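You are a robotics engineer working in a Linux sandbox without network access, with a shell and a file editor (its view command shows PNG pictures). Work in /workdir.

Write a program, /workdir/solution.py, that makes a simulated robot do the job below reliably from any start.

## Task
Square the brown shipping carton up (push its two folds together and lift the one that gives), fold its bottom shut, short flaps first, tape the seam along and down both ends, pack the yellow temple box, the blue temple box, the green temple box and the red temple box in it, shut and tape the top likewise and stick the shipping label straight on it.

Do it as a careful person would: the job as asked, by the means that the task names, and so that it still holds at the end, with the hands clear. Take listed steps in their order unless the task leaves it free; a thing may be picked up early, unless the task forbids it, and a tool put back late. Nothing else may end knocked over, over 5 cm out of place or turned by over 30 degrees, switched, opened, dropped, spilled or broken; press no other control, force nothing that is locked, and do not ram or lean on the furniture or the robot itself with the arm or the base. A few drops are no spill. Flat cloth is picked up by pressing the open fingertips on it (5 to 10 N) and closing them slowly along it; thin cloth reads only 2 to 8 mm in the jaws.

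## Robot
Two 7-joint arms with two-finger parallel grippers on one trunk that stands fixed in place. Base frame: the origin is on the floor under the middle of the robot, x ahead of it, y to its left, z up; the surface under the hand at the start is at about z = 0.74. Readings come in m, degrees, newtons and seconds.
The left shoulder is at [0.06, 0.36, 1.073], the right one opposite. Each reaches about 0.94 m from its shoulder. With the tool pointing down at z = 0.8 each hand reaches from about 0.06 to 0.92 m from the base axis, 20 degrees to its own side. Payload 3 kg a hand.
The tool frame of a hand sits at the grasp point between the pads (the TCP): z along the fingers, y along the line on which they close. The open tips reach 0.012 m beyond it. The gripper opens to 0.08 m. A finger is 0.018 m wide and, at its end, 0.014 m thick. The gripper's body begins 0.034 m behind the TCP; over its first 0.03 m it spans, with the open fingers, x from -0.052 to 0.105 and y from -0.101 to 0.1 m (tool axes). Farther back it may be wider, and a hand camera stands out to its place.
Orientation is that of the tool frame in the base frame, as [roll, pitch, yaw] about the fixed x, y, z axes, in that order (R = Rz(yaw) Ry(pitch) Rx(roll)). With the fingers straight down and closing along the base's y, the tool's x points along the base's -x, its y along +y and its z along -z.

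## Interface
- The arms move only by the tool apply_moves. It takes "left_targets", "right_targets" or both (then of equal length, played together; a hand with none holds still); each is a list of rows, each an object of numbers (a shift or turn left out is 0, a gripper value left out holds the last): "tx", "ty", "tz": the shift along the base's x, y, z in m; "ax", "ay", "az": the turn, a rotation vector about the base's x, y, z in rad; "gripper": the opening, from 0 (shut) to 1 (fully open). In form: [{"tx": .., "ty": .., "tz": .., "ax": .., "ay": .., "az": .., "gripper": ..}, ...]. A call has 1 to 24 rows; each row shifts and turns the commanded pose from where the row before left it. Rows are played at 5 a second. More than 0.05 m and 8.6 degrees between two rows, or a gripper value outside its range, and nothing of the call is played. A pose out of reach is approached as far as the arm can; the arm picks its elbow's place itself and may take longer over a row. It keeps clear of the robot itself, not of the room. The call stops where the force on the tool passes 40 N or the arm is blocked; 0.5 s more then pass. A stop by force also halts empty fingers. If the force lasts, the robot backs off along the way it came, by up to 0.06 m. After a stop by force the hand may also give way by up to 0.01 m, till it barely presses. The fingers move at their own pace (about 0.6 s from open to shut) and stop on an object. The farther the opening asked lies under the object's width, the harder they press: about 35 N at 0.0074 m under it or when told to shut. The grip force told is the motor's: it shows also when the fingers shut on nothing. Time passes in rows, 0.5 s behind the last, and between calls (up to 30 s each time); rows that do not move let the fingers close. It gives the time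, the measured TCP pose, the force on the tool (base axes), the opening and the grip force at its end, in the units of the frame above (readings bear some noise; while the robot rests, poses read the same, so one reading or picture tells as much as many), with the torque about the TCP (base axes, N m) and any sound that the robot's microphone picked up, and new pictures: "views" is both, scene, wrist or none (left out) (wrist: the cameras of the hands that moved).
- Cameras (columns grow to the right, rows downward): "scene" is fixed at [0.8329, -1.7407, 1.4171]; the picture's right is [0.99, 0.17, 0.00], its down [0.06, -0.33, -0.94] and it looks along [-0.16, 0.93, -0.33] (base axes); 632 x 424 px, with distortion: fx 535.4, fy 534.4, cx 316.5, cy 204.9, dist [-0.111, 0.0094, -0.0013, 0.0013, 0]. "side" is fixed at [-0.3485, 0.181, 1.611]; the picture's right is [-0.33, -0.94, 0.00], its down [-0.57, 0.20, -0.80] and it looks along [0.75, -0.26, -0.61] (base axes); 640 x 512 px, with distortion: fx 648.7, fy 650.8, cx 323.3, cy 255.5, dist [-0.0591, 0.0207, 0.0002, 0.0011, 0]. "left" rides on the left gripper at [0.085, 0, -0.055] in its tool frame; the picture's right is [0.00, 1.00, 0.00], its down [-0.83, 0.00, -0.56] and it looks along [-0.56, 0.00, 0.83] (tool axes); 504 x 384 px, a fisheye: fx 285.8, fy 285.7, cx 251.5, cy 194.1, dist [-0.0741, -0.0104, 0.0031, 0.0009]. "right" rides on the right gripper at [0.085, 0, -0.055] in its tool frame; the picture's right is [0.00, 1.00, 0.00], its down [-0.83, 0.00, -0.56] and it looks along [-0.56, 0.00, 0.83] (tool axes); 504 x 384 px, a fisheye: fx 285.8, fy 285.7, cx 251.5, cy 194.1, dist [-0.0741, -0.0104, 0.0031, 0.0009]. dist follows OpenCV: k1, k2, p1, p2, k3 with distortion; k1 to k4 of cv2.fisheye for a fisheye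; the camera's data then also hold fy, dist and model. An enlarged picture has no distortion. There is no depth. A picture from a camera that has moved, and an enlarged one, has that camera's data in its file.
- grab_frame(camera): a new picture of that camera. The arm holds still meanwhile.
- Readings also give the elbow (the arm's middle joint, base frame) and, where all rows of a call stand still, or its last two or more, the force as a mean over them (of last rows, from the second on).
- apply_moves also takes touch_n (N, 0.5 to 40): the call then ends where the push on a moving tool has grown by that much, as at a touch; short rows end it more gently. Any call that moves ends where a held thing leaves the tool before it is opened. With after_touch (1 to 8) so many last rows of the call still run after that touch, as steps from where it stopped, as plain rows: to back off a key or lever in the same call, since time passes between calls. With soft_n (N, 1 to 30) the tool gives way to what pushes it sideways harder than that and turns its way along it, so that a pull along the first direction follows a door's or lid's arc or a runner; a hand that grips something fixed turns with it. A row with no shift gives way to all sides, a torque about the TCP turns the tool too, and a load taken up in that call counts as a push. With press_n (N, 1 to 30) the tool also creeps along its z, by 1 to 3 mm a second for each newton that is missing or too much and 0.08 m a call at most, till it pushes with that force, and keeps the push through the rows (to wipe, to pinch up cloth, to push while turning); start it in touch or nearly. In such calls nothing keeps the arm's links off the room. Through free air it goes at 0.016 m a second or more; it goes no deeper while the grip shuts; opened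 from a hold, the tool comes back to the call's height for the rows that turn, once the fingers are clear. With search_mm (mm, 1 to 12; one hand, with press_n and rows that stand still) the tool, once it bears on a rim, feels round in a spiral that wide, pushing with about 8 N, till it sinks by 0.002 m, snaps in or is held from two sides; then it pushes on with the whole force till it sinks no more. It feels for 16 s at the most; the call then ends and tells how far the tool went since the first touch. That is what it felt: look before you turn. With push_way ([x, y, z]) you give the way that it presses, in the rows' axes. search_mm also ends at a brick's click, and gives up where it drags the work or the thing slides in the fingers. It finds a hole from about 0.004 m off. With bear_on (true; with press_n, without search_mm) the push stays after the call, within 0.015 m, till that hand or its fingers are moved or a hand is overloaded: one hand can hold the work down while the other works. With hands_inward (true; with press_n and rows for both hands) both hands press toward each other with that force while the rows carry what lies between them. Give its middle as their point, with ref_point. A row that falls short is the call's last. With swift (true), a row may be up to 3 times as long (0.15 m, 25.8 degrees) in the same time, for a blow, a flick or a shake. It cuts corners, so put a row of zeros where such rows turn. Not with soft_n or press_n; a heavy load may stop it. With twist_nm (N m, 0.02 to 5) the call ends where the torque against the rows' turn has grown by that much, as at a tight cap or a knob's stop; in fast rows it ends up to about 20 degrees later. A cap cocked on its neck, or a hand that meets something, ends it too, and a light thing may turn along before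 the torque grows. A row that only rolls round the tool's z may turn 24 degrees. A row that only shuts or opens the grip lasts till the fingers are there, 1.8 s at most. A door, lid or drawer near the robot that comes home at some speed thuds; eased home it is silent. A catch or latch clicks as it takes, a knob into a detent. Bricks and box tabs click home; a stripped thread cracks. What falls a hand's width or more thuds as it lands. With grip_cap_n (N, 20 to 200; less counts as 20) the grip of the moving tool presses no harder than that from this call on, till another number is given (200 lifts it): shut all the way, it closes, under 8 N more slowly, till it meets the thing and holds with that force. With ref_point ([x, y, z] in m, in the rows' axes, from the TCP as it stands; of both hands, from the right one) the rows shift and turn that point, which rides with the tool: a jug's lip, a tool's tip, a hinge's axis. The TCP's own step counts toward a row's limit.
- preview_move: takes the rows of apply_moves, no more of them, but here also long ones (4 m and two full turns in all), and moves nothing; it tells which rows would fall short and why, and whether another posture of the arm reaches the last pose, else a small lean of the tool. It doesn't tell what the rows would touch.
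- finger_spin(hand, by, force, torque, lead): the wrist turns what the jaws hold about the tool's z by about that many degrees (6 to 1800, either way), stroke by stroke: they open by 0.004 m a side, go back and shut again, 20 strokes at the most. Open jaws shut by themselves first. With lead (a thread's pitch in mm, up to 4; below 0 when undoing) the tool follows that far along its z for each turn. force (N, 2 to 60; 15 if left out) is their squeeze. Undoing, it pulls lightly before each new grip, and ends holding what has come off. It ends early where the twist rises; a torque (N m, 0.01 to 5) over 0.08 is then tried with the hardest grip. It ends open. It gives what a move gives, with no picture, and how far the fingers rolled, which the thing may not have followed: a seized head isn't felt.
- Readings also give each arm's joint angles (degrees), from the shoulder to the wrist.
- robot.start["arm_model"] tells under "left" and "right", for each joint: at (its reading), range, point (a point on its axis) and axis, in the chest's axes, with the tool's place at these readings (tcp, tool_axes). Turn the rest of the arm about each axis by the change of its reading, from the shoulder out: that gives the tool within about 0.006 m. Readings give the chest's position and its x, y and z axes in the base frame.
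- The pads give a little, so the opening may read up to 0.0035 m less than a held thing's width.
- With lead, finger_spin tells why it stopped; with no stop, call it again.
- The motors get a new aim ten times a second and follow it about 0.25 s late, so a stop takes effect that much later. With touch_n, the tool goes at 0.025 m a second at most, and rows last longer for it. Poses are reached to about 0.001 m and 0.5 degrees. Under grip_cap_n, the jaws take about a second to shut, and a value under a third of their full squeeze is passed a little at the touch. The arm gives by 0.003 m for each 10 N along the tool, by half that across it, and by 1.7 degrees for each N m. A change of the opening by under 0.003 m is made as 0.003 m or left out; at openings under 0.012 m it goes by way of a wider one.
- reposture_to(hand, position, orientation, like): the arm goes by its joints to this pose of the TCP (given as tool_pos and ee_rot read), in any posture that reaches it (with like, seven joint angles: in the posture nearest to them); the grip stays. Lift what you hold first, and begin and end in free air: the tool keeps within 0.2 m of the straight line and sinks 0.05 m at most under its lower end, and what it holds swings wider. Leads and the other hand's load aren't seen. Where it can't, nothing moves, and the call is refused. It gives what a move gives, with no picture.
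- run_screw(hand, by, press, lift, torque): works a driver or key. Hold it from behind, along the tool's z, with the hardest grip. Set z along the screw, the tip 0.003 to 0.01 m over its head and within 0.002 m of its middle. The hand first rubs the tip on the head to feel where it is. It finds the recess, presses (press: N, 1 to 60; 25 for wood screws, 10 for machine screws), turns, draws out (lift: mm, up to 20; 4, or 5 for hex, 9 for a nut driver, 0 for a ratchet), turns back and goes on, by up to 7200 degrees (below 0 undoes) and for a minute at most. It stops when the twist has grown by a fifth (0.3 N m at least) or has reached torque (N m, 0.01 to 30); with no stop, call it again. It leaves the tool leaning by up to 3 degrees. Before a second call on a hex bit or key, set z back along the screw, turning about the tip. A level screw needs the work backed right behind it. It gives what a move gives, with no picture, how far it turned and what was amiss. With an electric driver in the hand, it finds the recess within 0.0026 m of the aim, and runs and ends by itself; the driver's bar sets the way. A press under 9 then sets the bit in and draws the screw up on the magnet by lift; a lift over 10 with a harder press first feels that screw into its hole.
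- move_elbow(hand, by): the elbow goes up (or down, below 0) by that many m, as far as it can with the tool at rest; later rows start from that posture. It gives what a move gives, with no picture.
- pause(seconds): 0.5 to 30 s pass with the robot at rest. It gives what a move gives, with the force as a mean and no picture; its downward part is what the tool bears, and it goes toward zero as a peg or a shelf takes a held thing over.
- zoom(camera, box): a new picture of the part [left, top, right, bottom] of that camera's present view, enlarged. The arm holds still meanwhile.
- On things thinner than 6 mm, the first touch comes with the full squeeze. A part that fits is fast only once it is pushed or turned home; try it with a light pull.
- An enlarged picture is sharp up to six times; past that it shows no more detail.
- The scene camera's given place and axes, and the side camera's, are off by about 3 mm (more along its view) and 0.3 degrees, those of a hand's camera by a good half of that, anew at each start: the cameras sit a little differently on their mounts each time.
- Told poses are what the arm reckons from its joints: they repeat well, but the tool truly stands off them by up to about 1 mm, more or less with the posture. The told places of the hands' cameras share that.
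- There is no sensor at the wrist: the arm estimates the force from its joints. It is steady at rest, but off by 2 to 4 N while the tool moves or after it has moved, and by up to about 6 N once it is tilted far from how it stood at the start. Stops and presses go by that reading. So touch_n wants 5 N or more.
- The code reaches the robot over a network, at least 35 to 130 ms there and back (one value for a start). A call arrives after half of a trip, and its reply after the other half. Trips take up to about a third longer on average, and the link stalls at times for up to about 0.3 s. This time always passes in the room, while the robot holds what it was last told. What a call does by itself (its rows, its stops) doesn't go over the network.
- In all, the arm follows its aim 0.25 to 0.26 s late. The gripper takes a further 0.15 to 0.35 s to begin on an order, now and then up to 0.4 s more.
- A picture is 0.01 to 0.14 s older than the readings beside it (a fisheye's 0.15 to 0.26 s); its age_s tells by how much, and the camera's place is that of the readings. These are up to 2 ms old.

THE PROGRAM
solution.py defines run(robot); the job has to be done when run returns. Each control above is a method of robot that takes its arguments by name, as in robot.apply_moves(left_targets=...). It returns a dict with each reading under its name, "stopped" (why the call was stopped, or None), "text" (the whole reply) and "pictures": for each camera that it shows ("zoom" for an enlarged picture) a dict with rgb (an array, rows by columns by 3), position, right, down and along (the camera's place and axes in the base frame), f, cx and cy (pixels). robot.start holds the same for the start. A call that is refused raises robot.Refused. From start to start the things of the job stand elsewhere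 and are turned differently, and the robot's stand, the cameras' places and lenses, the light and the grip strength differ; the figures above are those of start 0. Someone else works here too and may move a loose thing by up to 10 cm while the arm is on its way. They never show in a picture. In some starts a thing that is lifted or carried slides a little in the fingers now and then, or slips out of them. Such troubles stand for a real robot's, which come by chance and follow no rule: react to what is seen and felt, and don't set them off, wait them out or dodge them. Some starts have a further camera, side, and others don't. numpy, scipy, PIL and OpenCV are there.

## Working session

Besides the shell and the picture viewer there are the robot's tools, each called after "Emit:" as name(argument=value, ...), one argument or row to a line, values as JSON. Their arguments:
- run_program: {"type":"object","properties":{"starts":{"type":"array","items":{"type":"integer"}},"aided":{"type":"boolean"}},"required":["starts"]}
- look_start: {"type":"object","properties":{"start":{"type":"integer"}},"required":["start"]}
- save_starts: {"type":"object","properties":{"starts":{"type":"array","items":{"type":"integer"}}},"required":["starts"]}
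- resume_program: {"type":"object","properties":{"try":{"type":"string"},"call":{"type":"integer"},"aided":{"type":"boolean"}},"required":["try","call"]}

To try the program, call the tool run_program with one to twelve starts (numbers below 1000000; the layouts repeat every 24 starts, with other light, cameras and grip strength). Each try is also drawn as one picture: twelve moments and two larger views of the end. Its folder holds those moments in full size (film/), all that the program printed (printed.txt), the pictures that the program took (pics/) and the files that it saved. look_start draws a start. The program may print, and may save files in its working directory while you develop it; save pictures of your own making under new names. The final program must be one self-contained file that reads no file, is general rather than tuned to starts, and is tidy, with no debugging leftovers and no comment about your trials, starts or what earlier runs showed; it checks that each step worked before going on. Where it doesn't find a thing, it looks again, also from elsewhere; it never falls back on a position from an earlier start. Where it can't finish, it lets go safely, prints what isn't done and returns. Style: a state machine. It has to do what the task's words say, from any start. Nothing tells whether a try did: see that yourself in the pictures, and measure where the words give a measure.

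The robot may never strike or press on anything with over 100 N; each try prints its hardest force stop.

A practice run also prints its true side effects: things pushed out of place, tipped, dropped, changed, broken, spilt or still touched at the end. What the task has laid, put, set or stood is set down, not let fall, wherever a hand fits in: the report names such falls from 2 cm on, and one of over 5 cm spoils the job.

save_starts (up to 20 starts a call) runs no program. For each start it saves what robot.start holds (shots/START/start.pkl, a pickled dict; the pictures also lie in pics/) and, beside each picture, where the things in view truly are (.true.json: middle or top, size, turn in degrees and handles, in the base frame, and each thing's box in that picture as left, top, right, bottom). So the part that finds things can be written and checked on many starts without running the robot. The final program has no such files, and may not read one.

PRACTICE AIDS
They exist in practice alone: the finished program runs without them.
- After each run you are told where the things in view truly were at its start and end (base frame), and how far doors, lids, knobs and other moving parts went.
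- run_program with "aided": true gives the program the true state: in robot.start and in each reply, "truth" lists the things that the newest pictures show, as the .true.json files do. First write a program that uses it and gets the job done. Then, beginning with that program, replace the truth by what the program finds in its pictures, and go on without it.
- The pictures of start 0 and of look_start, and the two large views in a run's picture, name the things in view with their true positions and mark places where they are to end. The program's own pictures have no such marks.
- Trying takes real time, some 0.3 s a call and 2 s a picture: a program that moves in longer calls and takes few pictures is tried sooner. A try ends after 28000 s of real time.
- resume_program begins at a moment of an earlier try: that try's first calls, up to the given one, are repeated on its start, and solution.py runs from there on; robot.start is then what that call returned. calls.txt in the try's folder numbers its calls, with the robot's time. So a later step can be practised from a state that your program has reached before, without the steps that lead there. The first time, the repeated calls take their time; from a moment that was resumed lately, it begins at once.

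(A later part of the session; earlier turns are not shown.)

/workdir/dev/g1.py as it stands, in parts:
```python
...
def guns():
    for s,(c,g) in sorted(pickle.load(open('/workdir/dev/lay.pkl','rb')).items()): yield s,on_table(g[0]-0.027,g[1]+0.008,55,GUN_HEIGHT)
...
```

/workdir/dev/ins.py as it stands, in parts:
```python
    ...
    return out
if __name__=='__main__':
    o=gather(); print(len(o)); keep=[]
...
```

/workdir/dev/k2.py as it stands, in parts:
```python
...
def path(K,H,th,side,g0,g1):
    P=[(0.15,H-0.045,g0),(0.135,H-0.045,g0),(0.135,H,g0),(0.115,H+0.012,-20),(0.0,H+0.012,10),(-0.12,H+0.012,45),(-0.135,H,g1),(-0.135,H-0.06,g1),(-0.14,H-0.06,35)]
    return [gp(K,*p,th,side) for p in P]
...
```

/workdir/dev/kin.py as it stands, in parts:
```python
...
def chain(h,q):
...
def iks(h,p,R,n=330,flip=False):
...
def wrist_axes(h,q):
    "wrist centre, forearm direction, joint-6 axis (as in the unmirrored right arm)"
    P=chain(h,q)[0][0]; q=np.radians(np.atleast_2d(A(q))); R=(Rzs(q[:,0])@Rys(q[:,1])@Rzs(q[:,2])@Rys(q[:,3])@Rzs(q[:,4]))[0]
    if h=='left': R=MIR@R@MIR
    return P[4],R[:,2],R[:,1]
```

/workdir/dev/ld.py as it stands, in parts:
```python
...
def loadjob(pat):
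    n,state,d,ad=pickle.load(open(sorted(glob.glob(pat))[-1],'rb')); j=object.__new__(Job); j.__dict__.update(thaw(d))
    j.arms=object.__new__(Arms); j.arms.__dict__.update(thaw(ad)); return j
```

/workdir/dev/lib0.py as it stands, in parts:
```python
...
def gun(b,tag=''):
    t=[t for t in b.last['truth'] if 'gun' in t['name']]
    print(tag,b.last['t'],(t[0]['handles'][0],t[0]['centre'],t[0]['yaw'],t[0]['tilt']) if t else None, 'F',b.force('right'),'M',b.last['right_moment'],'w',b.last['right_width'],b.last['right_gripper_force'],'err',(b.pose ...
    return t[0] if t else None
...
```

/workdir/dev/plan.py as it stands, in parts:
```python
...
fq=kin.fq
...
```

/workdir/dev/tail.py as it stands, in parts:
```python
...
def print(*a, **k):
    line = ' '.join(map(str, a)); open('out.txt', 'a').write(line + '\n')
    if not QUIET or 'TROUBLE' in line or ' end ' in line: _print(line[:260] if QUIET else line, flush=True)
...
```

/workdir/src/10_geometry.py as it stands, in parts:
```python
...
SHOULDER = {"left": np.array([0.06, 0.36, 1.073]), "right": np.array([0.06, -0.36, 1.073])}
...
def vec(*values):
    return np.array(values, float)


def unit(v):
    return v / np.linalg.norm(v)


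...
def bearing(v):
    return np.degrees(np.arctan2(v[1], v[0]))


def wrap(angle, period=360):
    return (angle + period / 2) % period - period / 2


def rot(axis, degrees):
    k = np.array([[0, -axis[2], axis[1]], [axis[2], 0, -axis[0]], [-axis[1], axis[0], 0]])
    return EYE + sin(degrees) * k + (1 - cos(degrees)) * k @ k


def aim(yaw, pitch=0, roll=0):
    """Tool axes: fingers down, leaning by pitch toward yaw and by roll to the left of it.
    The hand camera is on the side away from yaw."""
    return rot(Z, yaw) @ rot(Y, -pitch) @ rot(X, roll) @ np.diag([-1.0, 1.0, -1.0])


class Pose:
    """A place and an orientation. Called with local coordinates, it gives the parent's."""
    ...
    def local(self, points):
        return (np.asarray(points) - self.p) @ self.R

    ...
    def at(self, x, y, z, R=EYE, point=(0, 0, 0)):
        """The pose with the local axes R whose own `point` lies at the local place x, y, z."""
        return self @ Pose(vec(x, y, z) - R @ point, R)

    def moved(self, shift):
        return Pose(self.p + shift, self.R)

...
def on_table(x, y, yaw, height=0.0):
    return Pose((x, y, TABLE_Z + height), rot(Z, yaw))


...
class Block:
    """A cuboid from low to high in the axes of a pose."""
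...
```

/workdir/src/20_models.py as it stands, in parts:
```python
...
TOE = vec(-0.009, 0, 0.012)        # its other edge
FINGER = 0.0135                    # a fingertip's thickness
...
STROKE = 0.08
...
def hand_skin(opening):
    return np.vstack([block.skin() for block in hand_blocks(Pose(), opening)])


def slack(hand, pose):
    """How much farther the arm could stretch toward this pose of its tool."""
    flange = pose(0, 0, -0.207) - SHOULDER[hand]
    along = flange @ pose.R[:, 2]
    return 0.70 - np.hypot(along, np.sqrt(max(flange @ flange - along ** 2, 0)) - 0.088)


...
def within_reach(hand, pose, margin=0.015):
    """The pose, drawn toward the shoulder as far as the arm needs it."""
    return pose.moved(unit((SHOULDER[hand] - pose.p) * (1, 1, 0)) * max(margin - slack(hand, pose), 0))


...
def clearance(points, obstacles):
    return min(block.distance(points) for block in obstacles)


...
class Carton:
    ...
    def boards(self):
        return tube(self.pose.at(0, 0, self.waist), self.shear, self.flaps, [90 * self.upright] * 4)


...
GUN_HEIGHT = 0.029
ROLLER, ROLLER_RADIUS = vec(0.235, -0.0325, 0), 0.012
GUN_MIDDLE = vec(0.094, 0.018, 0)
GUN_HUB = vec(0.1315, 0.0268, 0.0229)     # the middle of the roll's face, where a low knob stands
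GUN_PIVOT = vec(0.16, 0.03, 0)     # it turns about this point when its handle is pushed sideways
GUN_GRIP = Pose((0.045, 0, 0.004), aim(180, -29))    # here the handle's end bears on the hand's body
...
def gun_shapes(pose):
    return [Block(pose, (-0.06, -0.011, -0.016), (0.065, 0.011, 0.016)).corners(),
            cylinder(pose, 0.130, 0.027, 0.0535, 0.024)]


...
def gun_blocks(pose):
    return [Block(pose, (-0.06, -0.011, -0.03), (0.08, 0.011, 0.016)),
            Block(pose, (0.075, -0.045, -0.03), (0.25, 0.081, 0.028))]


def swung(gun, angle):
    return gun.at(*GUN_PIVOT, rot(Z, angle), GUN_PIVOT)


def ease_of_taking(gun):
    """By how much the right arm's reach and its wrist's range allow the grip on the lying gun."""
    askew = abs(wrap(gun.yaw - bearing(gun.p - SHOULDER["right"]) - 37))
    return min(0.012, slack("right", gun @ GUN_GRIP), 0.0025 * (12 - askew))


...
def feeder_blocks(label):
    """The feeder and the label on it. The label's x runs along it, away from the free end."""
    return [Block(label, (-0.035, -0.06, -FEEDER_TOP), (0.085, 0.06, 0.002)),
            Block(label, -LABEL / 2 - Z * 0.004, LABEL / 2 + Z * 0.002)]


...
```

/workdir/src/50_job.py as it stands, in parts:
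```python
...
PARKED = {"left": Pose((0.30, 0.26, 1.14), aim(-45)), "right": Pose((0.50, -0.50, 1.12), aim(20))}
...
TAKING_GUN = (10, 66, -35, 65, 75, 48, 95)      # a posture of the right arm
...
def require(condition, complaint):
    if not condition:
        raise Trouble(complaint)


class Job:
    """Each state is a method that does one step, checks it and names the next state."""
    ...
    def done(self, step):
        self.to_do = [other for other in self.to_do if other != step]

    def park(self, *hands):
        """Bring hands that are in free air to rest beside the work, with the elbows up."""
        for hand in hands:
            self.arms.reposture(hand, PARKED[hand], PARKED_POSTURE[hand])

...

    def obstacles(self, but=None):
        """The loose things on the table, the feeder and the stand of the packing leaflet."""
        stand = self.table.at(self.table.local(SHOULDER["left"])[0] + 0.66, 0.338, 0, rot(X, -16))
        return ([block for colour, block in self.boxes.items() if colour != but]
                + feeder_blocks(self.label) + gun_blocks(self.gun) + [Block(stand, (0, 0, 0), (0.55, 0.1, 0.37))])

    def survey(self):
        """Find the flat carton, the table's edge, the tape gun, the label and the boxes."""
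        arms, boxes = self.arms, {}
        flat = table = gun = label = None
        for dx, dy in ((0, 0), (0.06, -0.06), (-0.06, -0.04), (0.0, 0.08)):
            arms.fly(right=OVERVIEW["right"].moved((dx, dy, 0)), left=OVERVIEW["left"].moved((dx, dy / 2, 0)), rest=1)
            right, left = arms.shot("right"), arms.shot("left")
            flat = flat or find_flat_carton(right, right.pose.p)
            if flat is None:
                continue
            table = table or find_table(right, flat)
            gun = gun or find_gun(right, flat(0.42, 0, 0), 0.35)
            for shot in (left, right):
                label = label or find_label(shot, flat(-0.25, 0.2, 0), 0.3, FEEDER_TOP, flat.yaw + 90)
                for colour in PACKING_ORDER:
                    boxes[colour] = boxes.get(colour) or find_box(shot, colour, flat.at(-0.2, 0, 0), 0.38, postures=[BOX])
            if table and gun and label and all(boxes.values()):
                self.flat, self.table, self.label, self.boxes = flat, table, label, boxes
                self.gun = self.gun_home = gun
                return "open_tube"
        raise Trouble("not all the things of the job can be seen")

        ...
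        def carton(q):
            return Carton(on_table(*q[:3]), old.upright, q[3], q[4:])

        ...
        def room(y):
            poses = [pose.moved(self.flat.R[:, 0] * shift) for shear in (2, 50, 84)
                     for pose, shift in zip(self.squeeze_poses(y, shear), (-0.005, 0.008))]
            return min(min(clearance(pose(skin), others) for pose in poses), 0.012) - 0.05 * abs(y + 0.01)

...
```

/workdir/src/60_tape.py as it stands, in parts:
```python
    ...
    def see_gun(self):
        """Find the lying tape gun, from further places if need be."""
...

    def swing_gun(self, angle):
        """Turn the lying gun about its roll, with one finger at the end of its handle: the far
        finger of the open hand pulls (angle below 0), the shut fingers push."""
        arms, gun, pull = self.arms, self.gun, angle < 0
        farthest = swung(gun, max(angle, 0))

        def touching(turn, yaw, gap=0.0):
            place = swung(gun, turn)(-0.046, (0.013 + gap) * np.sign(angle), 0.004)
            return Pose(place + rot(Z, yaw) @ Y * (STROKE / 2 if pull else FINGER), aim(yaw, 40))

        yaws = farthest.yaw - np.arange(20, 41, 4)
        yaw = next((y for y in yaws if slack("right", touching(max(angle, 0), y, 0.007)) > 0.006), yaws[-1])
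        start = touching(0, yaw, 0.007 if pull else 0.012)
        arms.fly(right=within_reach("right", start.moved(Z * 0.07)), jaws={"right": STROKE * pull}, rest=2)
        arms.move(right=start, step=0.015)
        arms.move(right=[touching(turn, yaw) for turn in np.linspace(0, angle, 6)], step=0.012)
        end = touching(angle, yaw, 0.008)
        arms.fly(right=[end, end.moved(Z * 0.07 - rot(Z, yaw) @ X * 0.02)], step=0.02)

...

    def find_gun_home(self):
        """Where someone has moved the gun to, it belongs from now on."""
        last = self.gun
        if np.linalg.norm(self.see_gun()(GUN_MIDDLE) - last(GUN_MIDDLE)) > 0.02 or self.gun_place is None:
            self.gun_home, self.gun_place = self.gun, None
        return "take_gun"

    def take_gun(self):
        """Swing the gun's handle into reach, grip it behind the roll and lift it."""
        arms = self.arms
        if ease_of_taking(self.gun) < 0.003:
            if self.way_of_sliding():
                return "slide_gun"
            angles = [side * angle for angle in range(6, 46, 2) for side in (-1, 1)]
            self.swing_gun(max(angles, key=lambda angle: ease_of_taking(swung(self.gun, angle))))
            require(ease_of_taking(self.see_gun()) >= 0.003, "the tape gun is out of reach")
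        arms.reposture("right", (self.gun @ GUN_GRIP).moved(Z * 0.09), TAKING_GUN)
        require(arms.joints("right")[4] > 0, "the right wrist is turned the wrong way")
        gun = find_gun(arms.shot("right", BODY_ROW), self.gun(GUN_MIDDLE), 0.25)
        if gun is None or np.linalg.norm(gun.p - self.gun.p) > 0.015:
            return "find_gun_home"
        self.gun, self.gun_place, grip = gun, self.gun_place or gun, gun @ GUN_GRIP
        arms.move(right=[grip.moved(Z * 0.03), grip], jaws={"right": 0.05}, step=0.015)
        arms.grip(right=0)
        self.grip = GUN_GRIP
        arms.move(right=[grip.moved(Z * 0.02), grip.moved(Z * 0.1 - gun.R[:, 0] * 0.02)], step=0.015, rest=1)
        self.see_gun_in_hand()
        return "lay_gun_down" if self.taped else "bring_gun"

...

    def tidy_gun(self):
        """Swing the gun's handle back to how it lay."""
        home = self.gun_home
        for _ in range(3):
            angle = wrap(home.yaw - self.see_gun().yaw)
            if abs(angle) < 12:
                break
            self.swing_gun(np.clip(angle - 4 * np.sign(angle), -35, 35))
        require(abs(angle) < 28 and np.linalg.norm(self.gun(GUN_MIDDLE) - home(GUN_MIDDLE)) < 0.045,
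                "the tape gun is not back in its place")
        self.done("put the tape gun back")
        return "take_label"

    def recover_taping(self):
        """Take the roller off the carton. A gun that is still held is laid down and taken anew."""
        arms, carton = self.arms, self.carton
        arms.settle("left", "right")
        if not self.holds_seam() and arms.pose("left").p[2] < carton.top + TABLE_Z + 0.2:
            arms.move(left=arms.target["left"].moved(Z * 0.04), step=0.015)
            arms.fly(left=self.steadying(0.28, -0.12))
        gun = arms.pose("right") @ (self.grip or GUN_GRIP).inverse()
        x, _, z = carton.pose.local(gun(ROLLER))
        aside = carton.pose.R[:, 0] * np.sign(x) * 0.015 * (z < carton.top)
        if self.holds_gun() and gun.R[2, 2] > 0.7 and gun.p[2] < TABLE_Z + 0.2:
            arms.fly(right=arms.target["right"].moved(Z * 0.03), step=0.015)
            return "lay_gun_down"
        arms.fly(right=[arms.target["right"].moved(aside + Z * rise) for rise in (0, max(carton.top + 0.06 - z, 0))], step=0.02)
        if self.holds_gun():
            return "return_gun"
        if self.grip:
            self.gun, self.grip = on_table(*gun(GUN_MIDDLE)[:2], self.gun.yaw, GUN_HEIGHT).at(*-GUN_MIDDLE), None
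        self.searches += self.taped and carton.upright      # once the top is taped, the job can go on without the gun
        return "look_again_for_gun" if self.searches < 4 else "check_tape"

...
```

View /tmp/m.png

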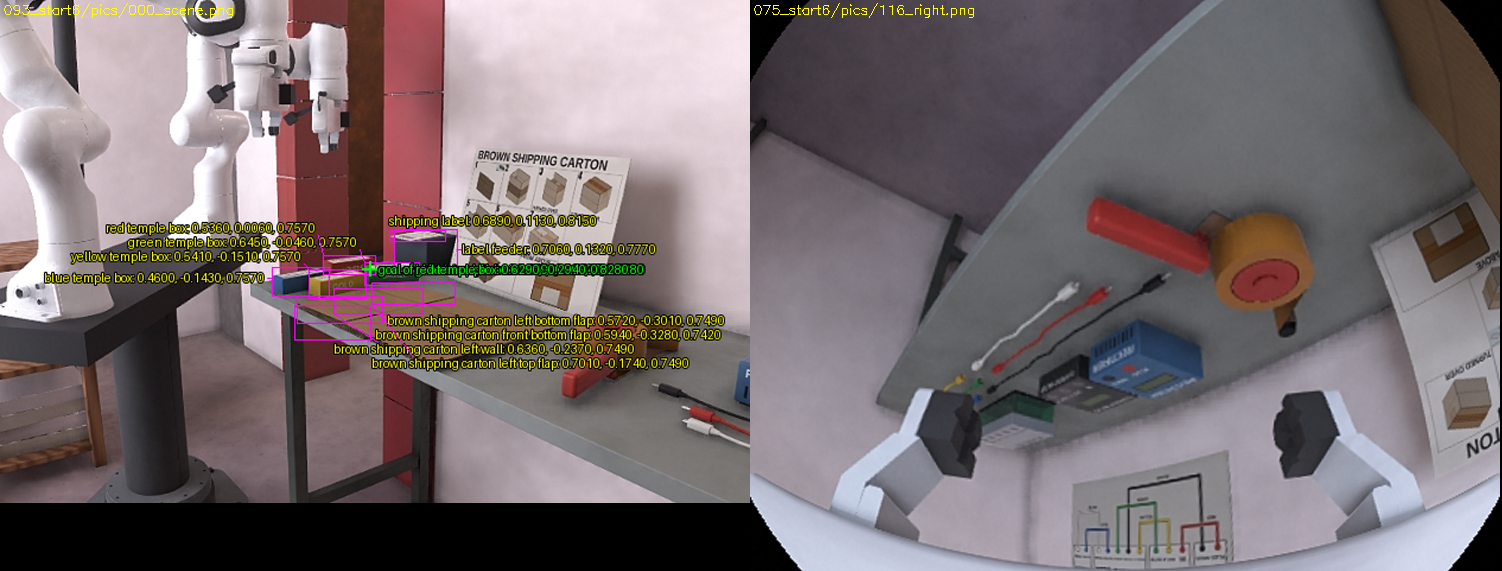

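```bash
cd /workdir; cat > /tmp/a3.py <<'E'
import sys; sys.path.insert(0,'/workdir/dev')
from ins import *
import kin
S=SHOULDER['right']
for pitch in (29,40,50,60,68,75):
  for roll in (0,4):
    o=''
    for rel in (25,33,40,48):
        def pose(r):
            p=S*(1,1,0)+rot(Z,-7)@X*r+Z*0.794
            return Pose().at(*p,aim(-7+rel+180,-pitch)@rot(Z,roll),vec(-0.009,0.044,0.012))
        r=0.8
        while slack('right',pose(r))>-0.0194: r+=0.001
        P=pose(r-0.006); Q=kin.iks('right',P.p,P.R)
        o+=f" | rel{rel} r{r:.3f} n{len(Q)} q7 {Q[:,6].min() if len(Q) else 0:.0f}..{Q[:,6].max() if len(Q) else 0:.0f}"
    P=pose(r); print(pitch,roll,o,'other finger dz',round((P(-0.009,-0.044,0.012)[2]-0.794)*1000),'low',round((P(hand_skin(0.08))[:,2].min()-0.74)*1000))
j=loadjob('runs/075_start6/st_*_find_gun_home.pkl'); T=Pose((0,0,.74),rot(Z,-45))
print(j.carton.pose.p,T.local(j.carton.pose.p),j.carton.pose.yaw,j.gun(GUN_HUB))
def pose(r,rel=33,pitch=68):
    p=S*(1,1,0)+rot(Z,-7)@X*r+Z*0.794
    return Pose().at(*p,aim(-7+rel+180,-pitch)@rot(Z,4),vec(-0.009,0.044,0.012))
for r in (0.928,0.9,0.85):
    P=pose(r); Q=kin.iks('right',P.p,P.R); Q=Q[np.abs(Q[:,0])<90]
    for q in Q[::max(len(Q)//10,1)]: print(r,kin.fq(q),kin.chain('right',q)[0][0][[2,4]].round(3).tolist(), kin.wrist_axes('right',q)[2].round(2))
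E
python3 /tmp/a3.py; grep -n "def arm_pts" -A16 dev/plan.py; sed -n 1,200p src/70_pack.py | head -120
```

```text
29 0  | rel25 r0.896 n29 q7 -208..-193 | rel33 r0.897 n10 q7 -208..-204 | rel40 r0.896 n5 q7 116..118 | rel48 r0.893 n15 q7 107..118 other finger dz 0 low 54
29 4  | rel25 r0.894 n32 q7 -208..-189 | rel33 r0.895 n18 q7 -208..-200 | rel40 r0.894 n0 q7 0..0 | rel48 r0.891 n9 q7 112..118 other finger dz 3 low 54
40 0  | rel25 r0.915 n22 q7 -208..-198 | rel33 r0.915 n6 q7 115..118 | rel40 r0.913 n15 q7 107..118 | rel48 r0.908 n35 q7 99..118 other finger dz 0 low 54
40 4  | rel25 r0.913 n30 q7 -208..-194 | rel33 r0.913 n6 q7 -208..-206 | rel40 r0.911 n11 q7 111..118 | rel48 r0.906 n27 q7 103..118 other finger dz 4 low 54
50 0  | rel25 r0.925 n15 q7 -208..118 | rel33 r0.926 n26 q7 103..118 | rel40 r0.923 n44 q7 96..118 | rel48 r0.917 n58 q7 90..118 other finger dz 0 low 54
50 4  | rel25 r0.924 n16 q7 -208..118 | rel33 r0.924 n19 q7 107..118 | rel40 r0.922 n36 q7 100..118 | rel48 r0.916 n51 q7 94..118 other finger dz 5 low 53
60 0  | rel25 r0.930 n51 q7 93..118 | rel33 r0.932 n68 q7 87..118 | rel40 r0.930 n59 q7 84..110 | rel48 r0.922 n56 q7 79..103 other finger dz 0 low 45
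60 4  | rel25 r0.929 n45 q7 97..118 | rel33 r0.931 n60 q7 91..118 | rel40 r0.929 n61 q7 88..115 | rel48 r0.921 n57 q7 83..108 other finger dz 5 low 46
68 0  | rel25 r0.931 n75 q7 72..101 | rel33 r0.934 n60 q7 72..95 | rel40 r0.932 n52 q7 72..92 | rel48 r0.924 n47 q7 71..89 other finger dz 0 low 35
68 4  | rel25 r0.931 n73 q7 78..106 | rel33 r0.934 n59 q7 77..100 | rel40 r0.931 n55 q7 76..97 | rel48 r0.923 n49 q7 75..94 other finger dz 6 low 36
75 0  | rel25 r0.932 n40 q7 54..72 | rel33 r0.935 n41 q7 60..74 | rel40 r0.932 n42 q7 62..75 | rel48 r0.923 n37 q7 64..76 other finger dz 0 low 27
75 4  | rel25 r0.932 n41 q7 59..77 | rel33 r0.935 n41 q7 65..79 | rel40 r0.932 n41 q7 67..80 | rel48 r0.923 n40 q7 68..81 other finger dz 6 low 28
[ 0.6832 -0.2854  0.74  ] [0.6849 0.2813 0.    ] -55.55325401092749 [ 1.0255 -0.4808  0.7919]
0.928 [-5 86 -7 32 100 32 77] [[0.379, -0.395, 1.015], [0.755, -0.441, 0.911]] [ 0.45 -0.1   0.89]
0.928 [5 88 -37 35 128 40 80] [[0.381, -0.382, 1.017], [0.753, -0.441, 0.907]] [ 0.43 -0.06  0.9 ]
0.928 [9 91 -52 37 140 43 83] [[0.381, -0.372, 1.014], [0.751, -0.441, 0.903]] [ 0.41 -0.01  0.91]
0.928 [12 95 -62 38 149 46 86] [[0.38, -0.365, 1.008], [0.75, -0.441, 0.898]] [0.39 0.04 0.92]
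0.928 [14 98 -71 39 157 48 89] [[0.379, -0.36, 1.001], [0.748, -0.441, 0.894]] [0.37 0.09 0.92]
0.928 [-17 88 33 34 58 21 79] [[0.378, -0.41, 1.017], [0.754, -0.441, 0.908]] [ 0.44 -0.07  0.9 ]
0.928 [-21 90 45 36 43 18 82] [[0.376, -0.418, 1.016], [0.752, -0.441, 0.904]] [ 0.42 -0.02  0.91]
0.928 [-23 91 51 38 33 16 85] [[0.375, -0.424, 1.014], [0.75, -0.441, 0.9]] [0.4  0.02 0.92]
0.928 [-25 93 56 39 25 15 88] [[0.373, -0.429, 1.011], [0.748, -0.441, 0.896]] [0.38 0.07 0.92]
0.928 [-26 94 60 40 18 14 91] [[0.372, -0.433, 1.008], [0.747, -0.442, 0.891]] [0.36 0.12 0.93]
0.928 [-27 96 64 40 11 14 94] [[0.37, -0.436, 1.004], [0.745, -0.442, 0.887]] [0.34 0.17 0.93]
0.928 [-28 97 67 40 5 14 97] [[0.369, -0.438, 1.0], [0.744, -0.443, 0.883]] [0.31 0.21 0.93]
0.928 [-28 99 69 40 -1 13 100] [[0.367, -0.439, 0.996], [0.742, -0.444, 0.879]] [0.29 0.26 0.92]
0.9 [-14 73 13 53 96 27 59] [[0.381, -0.419, 1.088], [0.741, -0.445, 0.934]] [ 0.53 -0.38  0.76]
0.9 [8 75 -30 56 129 43 67] [[0.386, -0.354, 1.083], [0.735, -0.441, 0.924]] [ 0.5  -0.26  0.83]
0.9 [18 83 -51 59 145 51 75] [[0.384, -0.32, 1.059], [0.729, -0.438, 0.914]] [ 0.46 -0.14  0.88]
0.9 [24 93 -67 60 158 56 83] [[0.378, -0.299, 1.027], [0.724, -0.437, 0.903]] [ 0.41 -0.01  0.91]
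0.9 [-27 80 43 55 66 14 62] [[0.372, -0.457, 1.07], [0.739, -0.443, 0.93]] [ 0.52 -0.33  0.79]
0.9 [-33 85 56 57 45 9 70] [[0.365, -0.476, 1.053], [0.733, -0.44, 0.92]] [ 0.49 -0.21  0.85]
0.9 [-36 89 61 59 30 6 78] [[0.36, -0.485, 1.041], [0.727, -0.438, 0.91]] [ 0.44 -0.09  0.89]
0.9 [-37 91 65 60 18 5 86] [[0.356, -0.492, 1.03], [0.722, -0.438, 0.898]] [0.39 0.04 0.92]
0.9 [-39 94 67 61 6 4 94] [[0.352, -0.496, 1.02], [0.717, -0.439, 0.887]] [0.34 0.17 0.93]
0.9 [-40 96 69 61 -5 4 102] [[0.349, -0.499, 1.009], [0.714, -0.442, 0.876]] [0.27 0.29 0.92]
0.9 [-40 99 71 61 -16 4 110] [[0.345, -0.5, 0.998], [0.711, -0.446, 0.865]] [0.2  0.41 0.89]
0.85 [-31 68 37 71 95 17 39] [[0.358, -0.482, 1.129], [0.708, -0.454, 0.954]] [ 0.55 -0.64  0.54]
0.85 [2 61 -14 75 125 42 51] [[0.376, -0.37, 1.155], [0.698, -0.444, 0.943]] [ 0.54 -0.49  0.68]
0.85 [21 70 -43 78 142 55 63] [[0.376, -0.296, 1.122], [0.688, -0.436, 0.929]] [ 0.51 -0.32  0.8 ]
0.85 [33 84 -62 80 156 63 75] [[0.367, -0.25, 1.067], [0.679, -0.432, 0.914]] [ 0.46 -0.14  0.88]
0.85 [-42 80 60 73 70 4 43] [[0.343, -0.522, 1.087], [0.705, -0.451, 0.95]] [ 0.55 -0.59  0.59]
0.85 [-46 86 67 76 49 -2 55] [[0.335, -0.537, 1.062], [0.695, -0.441, 0.938]] [ 0.54 -0.44  0.72]
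0.85 [-48 89 69 79 33 -4 67] [[0.329, -0.543, 1.049], [0.685, -0.435, 0.924]] [ 0.5  -0.26  0.83]
0.85 [-49 91 69 81 20 -5 79] [[0.325, -0.548, 1.04], [0.677, -0.432, 0.908]] [ 0.44 -0.07  0.9 ]
0.85 [-50 92 68 81 6 -5 91] [[0.322, -0.551, 1.031], [0.669, -0.432, 0.891]] [0.36 0.12 0.93]
0.85 [-50 93 67 81 -7 -5 103] [[0.319, -0.552, 1.023], [0.663, -0.436, 0.874]] [0.26 0.3  0.92]
0.85 [-51 95 67 80 -20 -5 115] [[0.316, -0.553, 1.014], [0.66, -0.443, 0.858]] [0.16 0.48 0.87]
39:def arm_pts(h,q):
40-    P=kin.chain(h,q)[0][0]; f=P[5]+(P[6]-P[5])*0.2; P=np.vstack([P[:6],f])
41-    w,z,y=kin.wrist_axes(h,q); y=y*(1 if h=='right' else -1)
42-    return np.vstack([np.linspace(a,b,8) for a,b in zip(P[:-1],P[1:])]+[[w+y*0.035,w+y*0.07,w+y*0.06-z*0.06,w+y*0.05-z*0.12,w+y*0.04-z*0.18]])
43-GUNPTS=np.vstack([cylinder(Pose(),0.130,0.027,0.0535,0.027),cylinder(Pose(),0.235,-0.0325,0.012,0.028),Block(Pose(),(-0.06,-0.011,-0.016),(0.1,0.011,0.016)).skin(0.02),Block(Pose(),(0.16,-0.04,-0.028),(0.228,0.01,0.028)).skin(0.02)])
44-class Body:
45-    "an arm over several postures"
46-    def __init__(s,h,Q,o,extra=None):
47-        Q=np.atleast_2d(Q); s.a=np.vstack([arm_pts(h,q) for q in Q]); s.h=np.vstack([fk(h,q)(hand_pts(o)) for q in Q])
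48-        s.ta,s.th=cKDTree(s.a),cKDTree(s.h); s.tg=cKDTree(np.vstack([fk(h,q)(extra) for q in Q])) if extra is not None else None
49-    def gap(s,b):
50-        return min(s.ta.query(b.a)[0].min()-0.12,s.ta.query(b.h)[0].min()-0.06,s.th.query(b.a)[0].min()-0.06,s.th.query(b.h)[0].min())
51-    def gungap(s,b): return min(s.tg.query(b.a)[0].min()-0.06,s.tg.query(b.h)[0].min())
52-    def room(s,edge):
53-        o=9
54-        for P,r in((s.a,0.06),(s.h,0)):
55-            t=T0.local(P); lim=np.where((t[:,0]>0.42)&(t[:,2]<0.36),edge+0.338+0.284*t[:,2],edge+0.49); o=min(o,(lim-t[:,1]).min()-r)

    # ---- turning over

    def clamping(self, axis, turn, tilt, gap=None):
        """Both hands at the carton's end walls, on an axis through them. The left one's open
        fingers turn the carton, which spins on a corner of the right one's fingertips."""
        edge, out = HEEL if tilt > 0 else TOE, END + (self.gap if gap is None else gap)
        return (axis.at(0, 0, 0, rot(X, turn)).at(-out, 0, edge[0], rot(Z, self.skew) @ aim(180, tilt - 90), edge),
                axis.at(out, 0, 0, rot(X, 35) @ aim(180, 48) @ rot(X, 6), TOE + Y * FINGER))

    def clamp(self, axis, turn, tilt):
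        """Bring both hands into their postures over the carton's ends, and close in on the end
        walls till they hold firmly and both left fingers bear alike."""
        arms, along, upright = self.arms, axis.R[:, 0], self.carton.upright
        self.gap, self.skew = -0.001, (self.carton.shear - 90) * cos(turn)
        left, right = self.clamping(axis.moved(Z * (0.17 if upright else 0.12)), turn, tilt, 0.045 if upright else 0.03)
        if not upright:
            arms.fly(left=Pose(left.p + Z * 0.08 - along * 0.05, aim(axis.yaw + 60, 10)))
        arms.fly(left=arms.target["left"], jaws={"left": STROKE, "right": 0},
                 right=Pose(right.p + Z * 0.08 + along * 0.05, aim(axis.yaw + 150, 10)))
        arms.reposture("right", right, (-45, 40, 35, 98, 35, 72, -162))
        arms.reposture("left", left, (45, 35, -10, 100, 70, 35, -100) if upright else (45, 18, 0, 118, 88, 8, 85))

        def load():
            return vec((arms.force("right") - arms.force("left")) @ along / 2, arms.now["left_moment"][2] * cos(turn))

        left, right = self.clamping(axis, turn, tilt, 0.012)
        arms.move(left=left, right=right, step=0.025, rest=1)
        free = load()
        for _ in range(14):
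            left, right = self.clamping(axis, turn, tilt)
            arms.move(left=left, right=right, step=0.004)
            squeeze, twist = load() - free
            if squeeze > 14 and abs(twist) < 0.25:
                self.clamped = True
                return
            self.gap -= 0.001 * (squeeze <= 14)
            self.skew += 2 * twist * (squeeze > 4 and abs(twist) > 0.2)
        raise Trouble("the carton is not between the hands")

    def carry(self, *stations):
        """Lead the clamped carton through stations: its axis, its turn and the left hand's tilt."""
        path = []
        for (a, *before), (b, *after) in zip(stations, stations[1:]):
            angles = np.subtract(after, before)
            count = int(max(np.linalg.norm(b.p - a.p) / 0.014, (np.degrees(np.linalg.norm(turn_between(a, b))) + np.hypot(*angles)) / 5)) + 1
            path += [self.clamping(between(a, b, i / count), *(before + angles * i / count)) for i in range(1, count + 1)]
        left, right = map(list, zip(*path))
        self.arms.move(left=left, right=right)

    def unclamp(self, drop):
        """Lower the carton till it stands, and draw the hands back from it."""
        arms, self.clamped = self.arms, False
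        arms.move(**{hand: pose.moved(-Z * drop) for hand, pose in arms.target.items()}, step=0.004, touch_n=10)
        left, right = arms.target["left"], arms.target["right"]
        along = unit((right.p - left.p) * (1, 1, 0))
        for out, up, step in ((0.025, 0.005, 0.005), (0.05, 0.17, 0.04)):
            arms.fly(left=left.moved(Z * up - along * out), right=right.moved(Z * up + along * out), step=step)

    def packing_pose(self):
        """A place for the carton with room for both hands beside it, and for one at each box."""
        start, others = self.table.local(self.work_poses()[0].p)[0], self.obstacles()
        middles, skins = [block.pose.p for block in self.boxes.values()], (hand_skin(STROKE), hand_skin(0))

        def room(pose):
            hands = self.clamping(pose.at(0, 0, AXIS), 180, -44, 0.015)
            return min(0.01, clearance(middles, Carton(pose, True).boards()) - 0.112, slack("left", hands[0]) - 0.015,
                       *[clearance(hand(skin), others) for hand, skin in zip(hands, skins)])

        return max((self.table.at(start + shift, 0.13, 0, rot(Z, yaw))
                    for shift in np.arange(0.06, 0.17, 0.015) for yaw in (-40, -45, -34, -50)), key=room)

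    def turn_over(self):
        """Lift the carton between both hands, roll it over and set it on its taped bottom."""
        self.review_boxes()
        carton, goal = self.see_carton(flaps=SHUT), self.packing_pose()
        first, last = carton.pose.at(0, 0, carton.top - AXIS), goal.at(0, 0, AXIS)
        aloft = self.work_poses()[0].at(0.02, -0.005, 0.22, rot(Z, -25) @ rot(Y, 10))
        self.clamp(first, 0, 45)
        rolling = [(aloft, turn, np.interp(turn, (0, 60, 120, 180), (45, 14, 6, -22))) for turn in range(0, 181, 20)]
        self.carry((first, 0, 45), (first.moved(Z * 0.05), 0, 45), *rolling,
                   (last.moved(Z * 0.06), 180, -44), (last.moved(Z * 0.01), 180, -44))
        self.unclamp(0.011)
        self.carton = Carton(goal, True, 180 - carton.shear, (1.3,) * 4)
        self.see_carton(flaps=UNBENT)
        self.park("left", "right")
        return "check_packing"

    # ---- packing

    def swing_to(self, goal, **options):
        """Lead the right hand, fingers down, to a goal; it turns the way that its wrist allows."""
        start = self.arms.target["right"]
        middle = (start.p + goal.p) / 2
        yaw = bearing(middle - SHOULDER["right"]) + 45 + (wrist_spin(start) + wrist_spin(goal)) / 2
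        detour = np.degrees(np.linalg.norm(turn_between(start, goal))) > 90
        self.arms.fly(right=[Pose(middle, aim(yaw))] * int(detour) + [goal], turn=8, rest=1, **options)

    def next_colour(self):
        return next(colour for colour in PACKING_ORDER if colour in self.boxes)

    def see_boxes(self, reach):
        """Measure the boxes on the table that the open right hand sees. It gives their colours."""
        shot = self.arms.shot("right", BODY_ROW)
        shot.hiding += corners_of(hand_blocks(self.arms.pose("right"), STROKE - 0.006)[4:])
        shot.hiding.append(self.label((CORNERS - 0.5) * (LABEL + 0.008)))
        found = {colour: find_box(shot, colour, block.pose, reach) for colour, block in self.boxes.items()}
        found = {colour: block for colour, block in found.items()
                 if block and np.linalg.norm(block.pose.p - self.boxes[colour].pose.p) < (reach * 1.5 if colour == self.next_colour() else 0.13)}
        self.boxes.update(found)
        return list(found)

    def look_for_box(self, colour):
        """Look where the box was, and then over the table."""
        middle = self.carton.pose.p
        places = [(self.boxes[colour].pose.p, 0.33)] + [(middle + self.table.R @ vec(x, y, 0), 0.42) for x, y in
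                                                        ((-0.25, 0.05), (-0.1, 0.17), (0.15, 0), (-0.1, -0.05))]
        for place, distance in places:
            view = looking_at(place, distance, aim(bearing(place - SHOULDER["right"]), -5))
            self.swing_to(within_reach("right", view), jaws={"right": STROKE})
```

```bash
cd /workdir; python3 - <<'E'
import re
p='src/60_tape.py'; s=open(p).read()
a=s.index('    def swing_gun(self, angle):'); b=s.index('    def find_gun_home(self):')
new='''    def has_room(self, hands, guns):
        """Whether the right arm reaches these poses, and it and the gun stay off the carton and the leaflet."""
        fixed = [*self.carton.boards(), self.leaflet()]

        def arm_fits(pose):
            forearm = np.linspace(pose(0, 0, -0.2), SHOULDER["right"], 20)
            return (slack("right", pose) > -0.014 and clearance(forearm, fixed) > 0.065
                    and clearance(pose(hand_skin(STROKE)), fixed) > 0.008)

        def gun_room(gun):
            return min(clearance(np.vstack(gun_shapes(gun) + [gun(ROLLER)]), fixed) - 0.015,
                       self.table.local(gun(GUN_PIVOT))[1] - 0.07, 0)

        return all(map(arm_fits, hands)) and min(map(gun_room, guns)) > gun_room(guns[0]) - 0.002

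    def swing_gun(self, angle):
        """Turn the lying gun about its roll, with one finger at the end of its handle: the far
        finger of the open hand pulls (angle below 0), the shut fingers push. False if there is no room."""
        arms, gun, pull = self.arms, self.gun, angle < 0

        def touching(turn, yaw, gap=0.0):
            place = swung(gun, turn)(-0.046, (0.013 + gap) * np.sign(angle), 0.004)
            return Pose(place + rot(Z, yaw) @ Y * (STROKE / 2 if pull else FINGER), aim(yaw, 40))

        yaws, turns = gun.yaw + max(angle, 0) - np.arange(20, 41, 4), np.linspace(0, angle, 6)
        yaw = next((y for y in yaws if slack("right", touching(max(angle, 0), y, 0.007)) > 0.006), yaws[-1])
        start, end = touching(0, yaw, 0.007 if pull else 0.012), touching(angle, yaw, 0.008)
        if not self.has_room([start, touching(angle, yaw)], [swung(gun, turn) for turn in turns]):
            return False
        arms.fly(right=within_reach("right", start.moved(Z * 0.07)), jaws={"right": STROKE * pull}, rest=2)
        arms.move(right=start, step=0.015)
        arms.move(right=[touching(turn, yaw) for turn in turns], step=0.012)
        arms.fly(right=[end, end.moved(Z * 0.07 - rot(Z, yaw) @ X * 0.02)], step=0.02)
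        return True

    def tow_gun(self, spot, guns):
        """Press a fingertip on a spot of the lying gun and lead it so that the gun follows these
        poses. False if there is no room."""
        arms = self.arms
        ways = ([towing(gun(spot), pitch) for gun in guns] for pitch in (35, 45, 55, 65))
        way = next((way for way in ways if self.has_room(way, guns)), None)
        if way is None:
            return False
        arms.fly(right=arms.target["right"], jaws={"right": STROKE})
        arms.reposture("right", within_reach("right", way[0].moved(Z * 0.13), 0.03), TAKING_GUN)
        arms.fly(right=[way[0].moved(Z * 0.04), way[0].moved(Z * 0.01)], step=0.015)
        arms.move(right=way[0].moved(-Z * 0.018), step=0.002, touch_n=7, leeway=0.01)
        way = [pose.moved(Z * (arms.target["right"].p[2] - pose.p[2])) for pose in way]
        arms.move(right=way[1:], step=0.01, leeway=0.01)
        arms.fly(right=[way[-1].moved(Z * 0.03), within_reach("right", way[-1].moved(Z * 0.15), 0.03)], step=0.015)
        self.gun = guns[-1]
        return True

    def tow_by_roll(self, shift):
        gun = self.gun
        rim = gun(GUN_HUB) + 0.042 * unit((SHOULDER["right"] - gun(GUN_HUB)) * (1, 1, 0))
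        return self.tow_gun(gun.local(rim), [gun.moved(shift * share) for share in np.linspace(0, 1, 4)])

    def shift_gun(self):
        """Swing the gun's handle into reach. A gun that lies too far off or too askew for that is
        towed: by its handle, else by its roll to a place with room around it."""
        gun = self.gun
        angle = max((side * angle for angle in range(6, 46, 2) for side in (-1, 1)),
                    key=lambda angle: ease_of_taking(swung(gun, angle)))
        if ease_of_taking(swung(gun, angle)) > 0.003 and self.swing_gun(angle):
            self.see_gun()
            return "take_gun"
        turn = wrap(bearing(gun(GUN_PIVOT) - SHOULDER["right"]) + 29 - gun.yaw)
        way = [swung(gun, angle) for angle in np.linspace(0, np.clip(turn, -90, 90), 7)]
        way.append(way[-1].at(min(slack("right", way[-1] @ GUN_GRIP) - 0.015, 0) * 1.3 * (abs(turn) < 90), 0, 0))
        shifts = [(self.carton.pose(x, y, 0) - gun(GUN_HUB)) * (1, 1, 0) for x, y in ((0.32, 0.09), (0.3, 0.03))]
        require(any(self.tow_gun(vec(x, 0, 0.016), way) for x in (-0.052, -0.025, 0.005))
                or any(np.linalg.norm(shift) > 0.025 and self.tow_by_roll(shift) for shift in shifts),
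                "the tape gun is out of reach")
        return "look_again_for_gun"

'''
s=s[:a]+new+s[b:]
a=s.index('        """Swing the gun\'s handle into reach, grip it'); b=s.index('        arms.reposture("right", (self.gun @ GUN_GRIP)')
s=s[:a]+'''        """Grip the gun behind its roll and lift it."""
        arms = self.arms
        if ease_of_taking(self.gun) < 0.003:
            return "shift_gun"
'''+s[b:]
a=s.index('    def tidy_gun(self):'); b=s.index('    def recover_taping(self):')
s=s[:a]+'''    def tidy_gun(self):
        """Swing the gun's handle back to how it lay, and push a gun that was towed back to its place."""
        home = self.gun_home
        for _ in range(4):
            angle = wrap(home.yaw - self.see_gun().yaw)
            shift = home(GUN_MIDDLE) - self.gun(GUN_MIDDLE)
            if abs(angle) > 12 and self.swing_gun(np.clip(angle - 4 * np.sign(angle), -35, 35)):
                continue
            if np.linalg.norm(shift) < 0.035 or not any(self.tow_by_roll(shift * share) for share in (0.9, 0.75, 0.6)):
                break
            self.park("right")
        require(abs(angle) < 28 and np.linalg.norm(shift) < 0.045, "the tape gun is not back in its place")
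        self.done("put the tape gun back")
        return "take_label"

'''+s[b:]
open(p,'w').write(s)
p='src/20_models.py'; s=open(p).read()
s=s.replace("GUN_HUB = vec(0.1315, 0.0268, 0.0229)     # the middle of the roll's face, where a low knob stands","GUN_HUB = vec(0.1315, 0.0268, 0.0229)     # the middle of the roll's face")
s=s.replace('''def ease_of_taking(gun):''','''def towing(point, pitch):
    """The open right hand with its far fingertip on a point. The flatter it leans, the farther it reaches."""
    R = aim(bearing(point - SHOULDER["right"]) + 218, -pitch) @ rot(Z, 5)
    return Pose().at(*point, R, TOE + Y * (STROKE + FINGER) / 2)


def ease_of_taking(gun):''')
open(p,'w').write(s)
p='src/50_job.py'; s=open(p).read()
a=s.index('    def obstacles(self, but=None):'); b=s.index('    def survey(self):')
s=s[:a]+'''    def leaflet(self):
        """The stand of the packing leaflet at the back of the table."""
        foot = self.table.at(self.table.local(SHOULDER["left"])[0] + 0.66, 0.338, 0, rot(X, -16))
        return Block(foot, (0, 0, 0), (0.55, 0.1, 0.37))

    def obstacles(self, but=None):
        """The loose things on the table, the feeder and the leaflet."""
        return ([block for colour, block in self.boxes.items() if colour != but]
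                + feeder_blocks(self.label) + gun_blocks(self.gun) + [self.leaflet()])

'''+s[b:]
open(p,'w').write(s)
p='src/90_run.py'; s=open(p).read(); s=s.replace('"slide_gun"','"shift_gun"'); open(p,'w').write(s)
E
cat > dev/gt.py <<'E'
from ins import *
import copy
class Fake:
    def __init__(s): s.target={'right':PARKED['right']}
    def fly(s,**k): pass
    def move(s,**k): s.target={'right':k['right'][-1] if isinstance(k['right'],list) else k['right']}
    def reposture(s,*a): pass
def sim(j,gun,verbose=False):
    j=copy.copy(j); j.arms=Fake(); j.gun=gun; out=[]
    def swing(angle):
        r=Job.swing_gun(j,angle)
        if r: j.gun=swung(j.gun,angle); out.append(f'swing{angle}')
        return r
    def tow(spot,guns):
        r=Job.tow_gun(j,spot,guns)
        if r: out.append(('roll' if spot[2]>0.02 else f'handle{spot[0]*1000:.0f}')+f'({wrap(guns[-1].yaw-guns[0].yaw):.0f},{np.linalg.norm(guns[-1](GUN_PIVOT)-guns[0](GUN_PIVOT))*1000:.0f})')
        return r
    j.swing_gun=swing; j.tow_gun=tow; j.see_gun=lambda: j.gun
    for _ in range(6):
        if ease_of_taking(j.gun)>=0.003: return True,out
        try: j.shift_gun()
        except Trouble: return False,out
    return False,out
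if __name__=='__main__':
    seen={}
    for f in sorted(glob.glob('runs/0[7-9]*/st_*_find_gun_home.pkl')):
        s=int(f.split('start')[1].split('/')[0])%24; j=loadjob(f)
        if j.gun_place is None and not j.carton.upright: seen[s]=j
    for s,j in sorted(seen.items()): print(s,sim(j,j.gun),round(max(ease_of_taking(swung(j.gun,a)) for a in range(-44,0,2)),4))
    print('180',sim(seen[12],on_table(1.04,-0.517,114.5,GUN_HEIGHT)))
    for s in (12,0):
      j=seen[s]
      for x in (0.22,0.3,0.38,0.46):
        for y in (-0.02,0.05,0.13,0.2):
            row=''
            hub=j.carton.pose(x,y,0)
            for yaw in range(-150,181,30):
                g=on_table(*hub[:2],yaw,GUN_HEIGHT).at(-0.1315,-0.0268,0)
                if clearance(np.vstack(gun_shapes(g)+[g(ROLLER)]),j.carton.boards()+[j.leaflet()])<0 or j.table.local(hub)[1]<0.03: row+=' .'; continue
                ok,o=sim(j,g); row+=f' {len(o)}' if ok else ' X'
            print(s,x,y,f"r{np.linalg.norm((hub-SHOULDER['right'])[:2]):.2f} v{j.table.local(hub)[1]:.2f}",row,flush=True)
E
time python3 dev/gt.py
```

```text
0 (True, ['swing-24']) 0.012
1 (True, ['swing-28']) 0.012
2 (True, ['swing-26']) 0.012
3 (True, ['swing-26']) 0.012
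4 (True, ['swing-24']) 0.012
5 (True, ['swing-28']) 0.012
6 (False, []) -0.029
7 (True, ['swing-26']) 0.012
8 (True, ['swing-34']) 0.012
9 (True, ['swing-24']) 0.012
10 (True, ['swing-28']) 0.012
11 (True, ['swing-30']) 0.012
12 (True, ['swing-30']) 0.012
13 (True, ['swing-28']) 0.012
15 (True, ['swing-28']) 0.012
16 (True, ['swing-28']) 0.012
17 (True, ['swing-26']) 0.012
18 (True, ['swing-30']) 0.012
19 (True, ['swing-30']) 0.012
20 (True, []) 0.01
21 (True, ['swing-30']) 0.012
22 (True, ['swing-28']) 0.012
23 (True, ['swing-24']) 0.012
180 (False, ['roll(0,66)'])
12 0.22 -0.02 r0.69 v0.09  X X X X 1 1 0 1 1 . X X
12 0.22 0.05 r0.75 v0.16  . X X X X 1 0 1 1 1 X X
12 0.22 0.13 r0.81 v0.24  . . . X X . 0 . . X X .
12 0.22 0.2 r0.87 v0.31  . . . . . . . . . . . .
12 0.3 -0.02 r0.75 v0.08  X X . X 1 1 0 1 1 2 2 2
12 0.3 0.05 r0.80 v0.15  X X X X X X 0 1 1 1 2 X
12 0.3 0.13 r0.86 v0.23  . . . X X X 0 1 1 X X X
12 0.3 0.2 r0.91 v0.29  . . . . . . . . . . . .
12 0.38 -0.02 r0.80 v0.07  X X X X 1 1 1 1 1 2 X X
12 0.38 0.05 r0.85 v0.13  X X X X X 1 0 1 1 X X X
12 0.38 0.13 r0.91 v0.21  X . X X X 1 1 1 2 X X X
12 0.38 0.2 r0.96 v0.28  . . . X X 1 1 1 . . X X
12 0.46 -0.02 r0.87 v0.05  X 2 2 1 1 1 1 1 2 X X X
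12 0.46 0.05 r0.91 v0.12  X X 2 1 1 1 1 1 2 X X X
12 0.46 0.13 r0.96 v0.20  X . X 1 1 1 1 2 2 X X X
12 0.46 0.2 r1.01 v0.27  X X . 1 1 1 1 X X X X X
0 0.22 -0.02 r0.66 v0.09  X X X X 1 1 0 1 1 . X X
0 0.22 0.05 r0.71 v0.15  . X X X X X 0 1 1 1 X X
0 0.22 0.13 r0.77 v0.23  . . . X X . 0 . . X X .
0 0.22 0.2 r0.83 v0.30  . . . . . . . . . . . .
0 0.3 -0.02 r0.71 v0.07  X X . X X 1 1 1 1 2 2 2
0 0.3 0.05 r0.76 v0.14  X X X X X X 0 1 1 1 2 2
0 0.3 0.13 r0.82 v0.22  . . . X X X 0 1 X X X X
0 0.3 0.2 r0.88 v0.29  . . . . . . . . . . . .
0 0.38 -0.02 r0.78 v0.06  X X X X 1 1 1 1 1 2 2 2
0 0.38 0.05 r0.82 v0.13  X X X X X 1 1 1 1 2 X X
0 0.38 0.13 r0.88 v0.21  X . X X X 1 0 1 2 2 X X
0 0.38 0.2 r0.93 v0.28  . . . X X 1 1 1 . . X X
0 0.46 -0.02 r0.84 v0.05  2 2 1 1 1 1 1 1 1 X X X
0 0.46 0.05 r0.88 v0.12  X 2 2 1 1 1 1 1 2 2 X X
0 0.46 0.13 r0.93 v0.20  X . 2 1 1 1 1 1 2 2 X X
0 0.46 0.2 r0.98 v0.27  X X . 1 1 1 1 X X X X X
real	0m18.117s
user	0m18.089s
sys	0m0.092s
```

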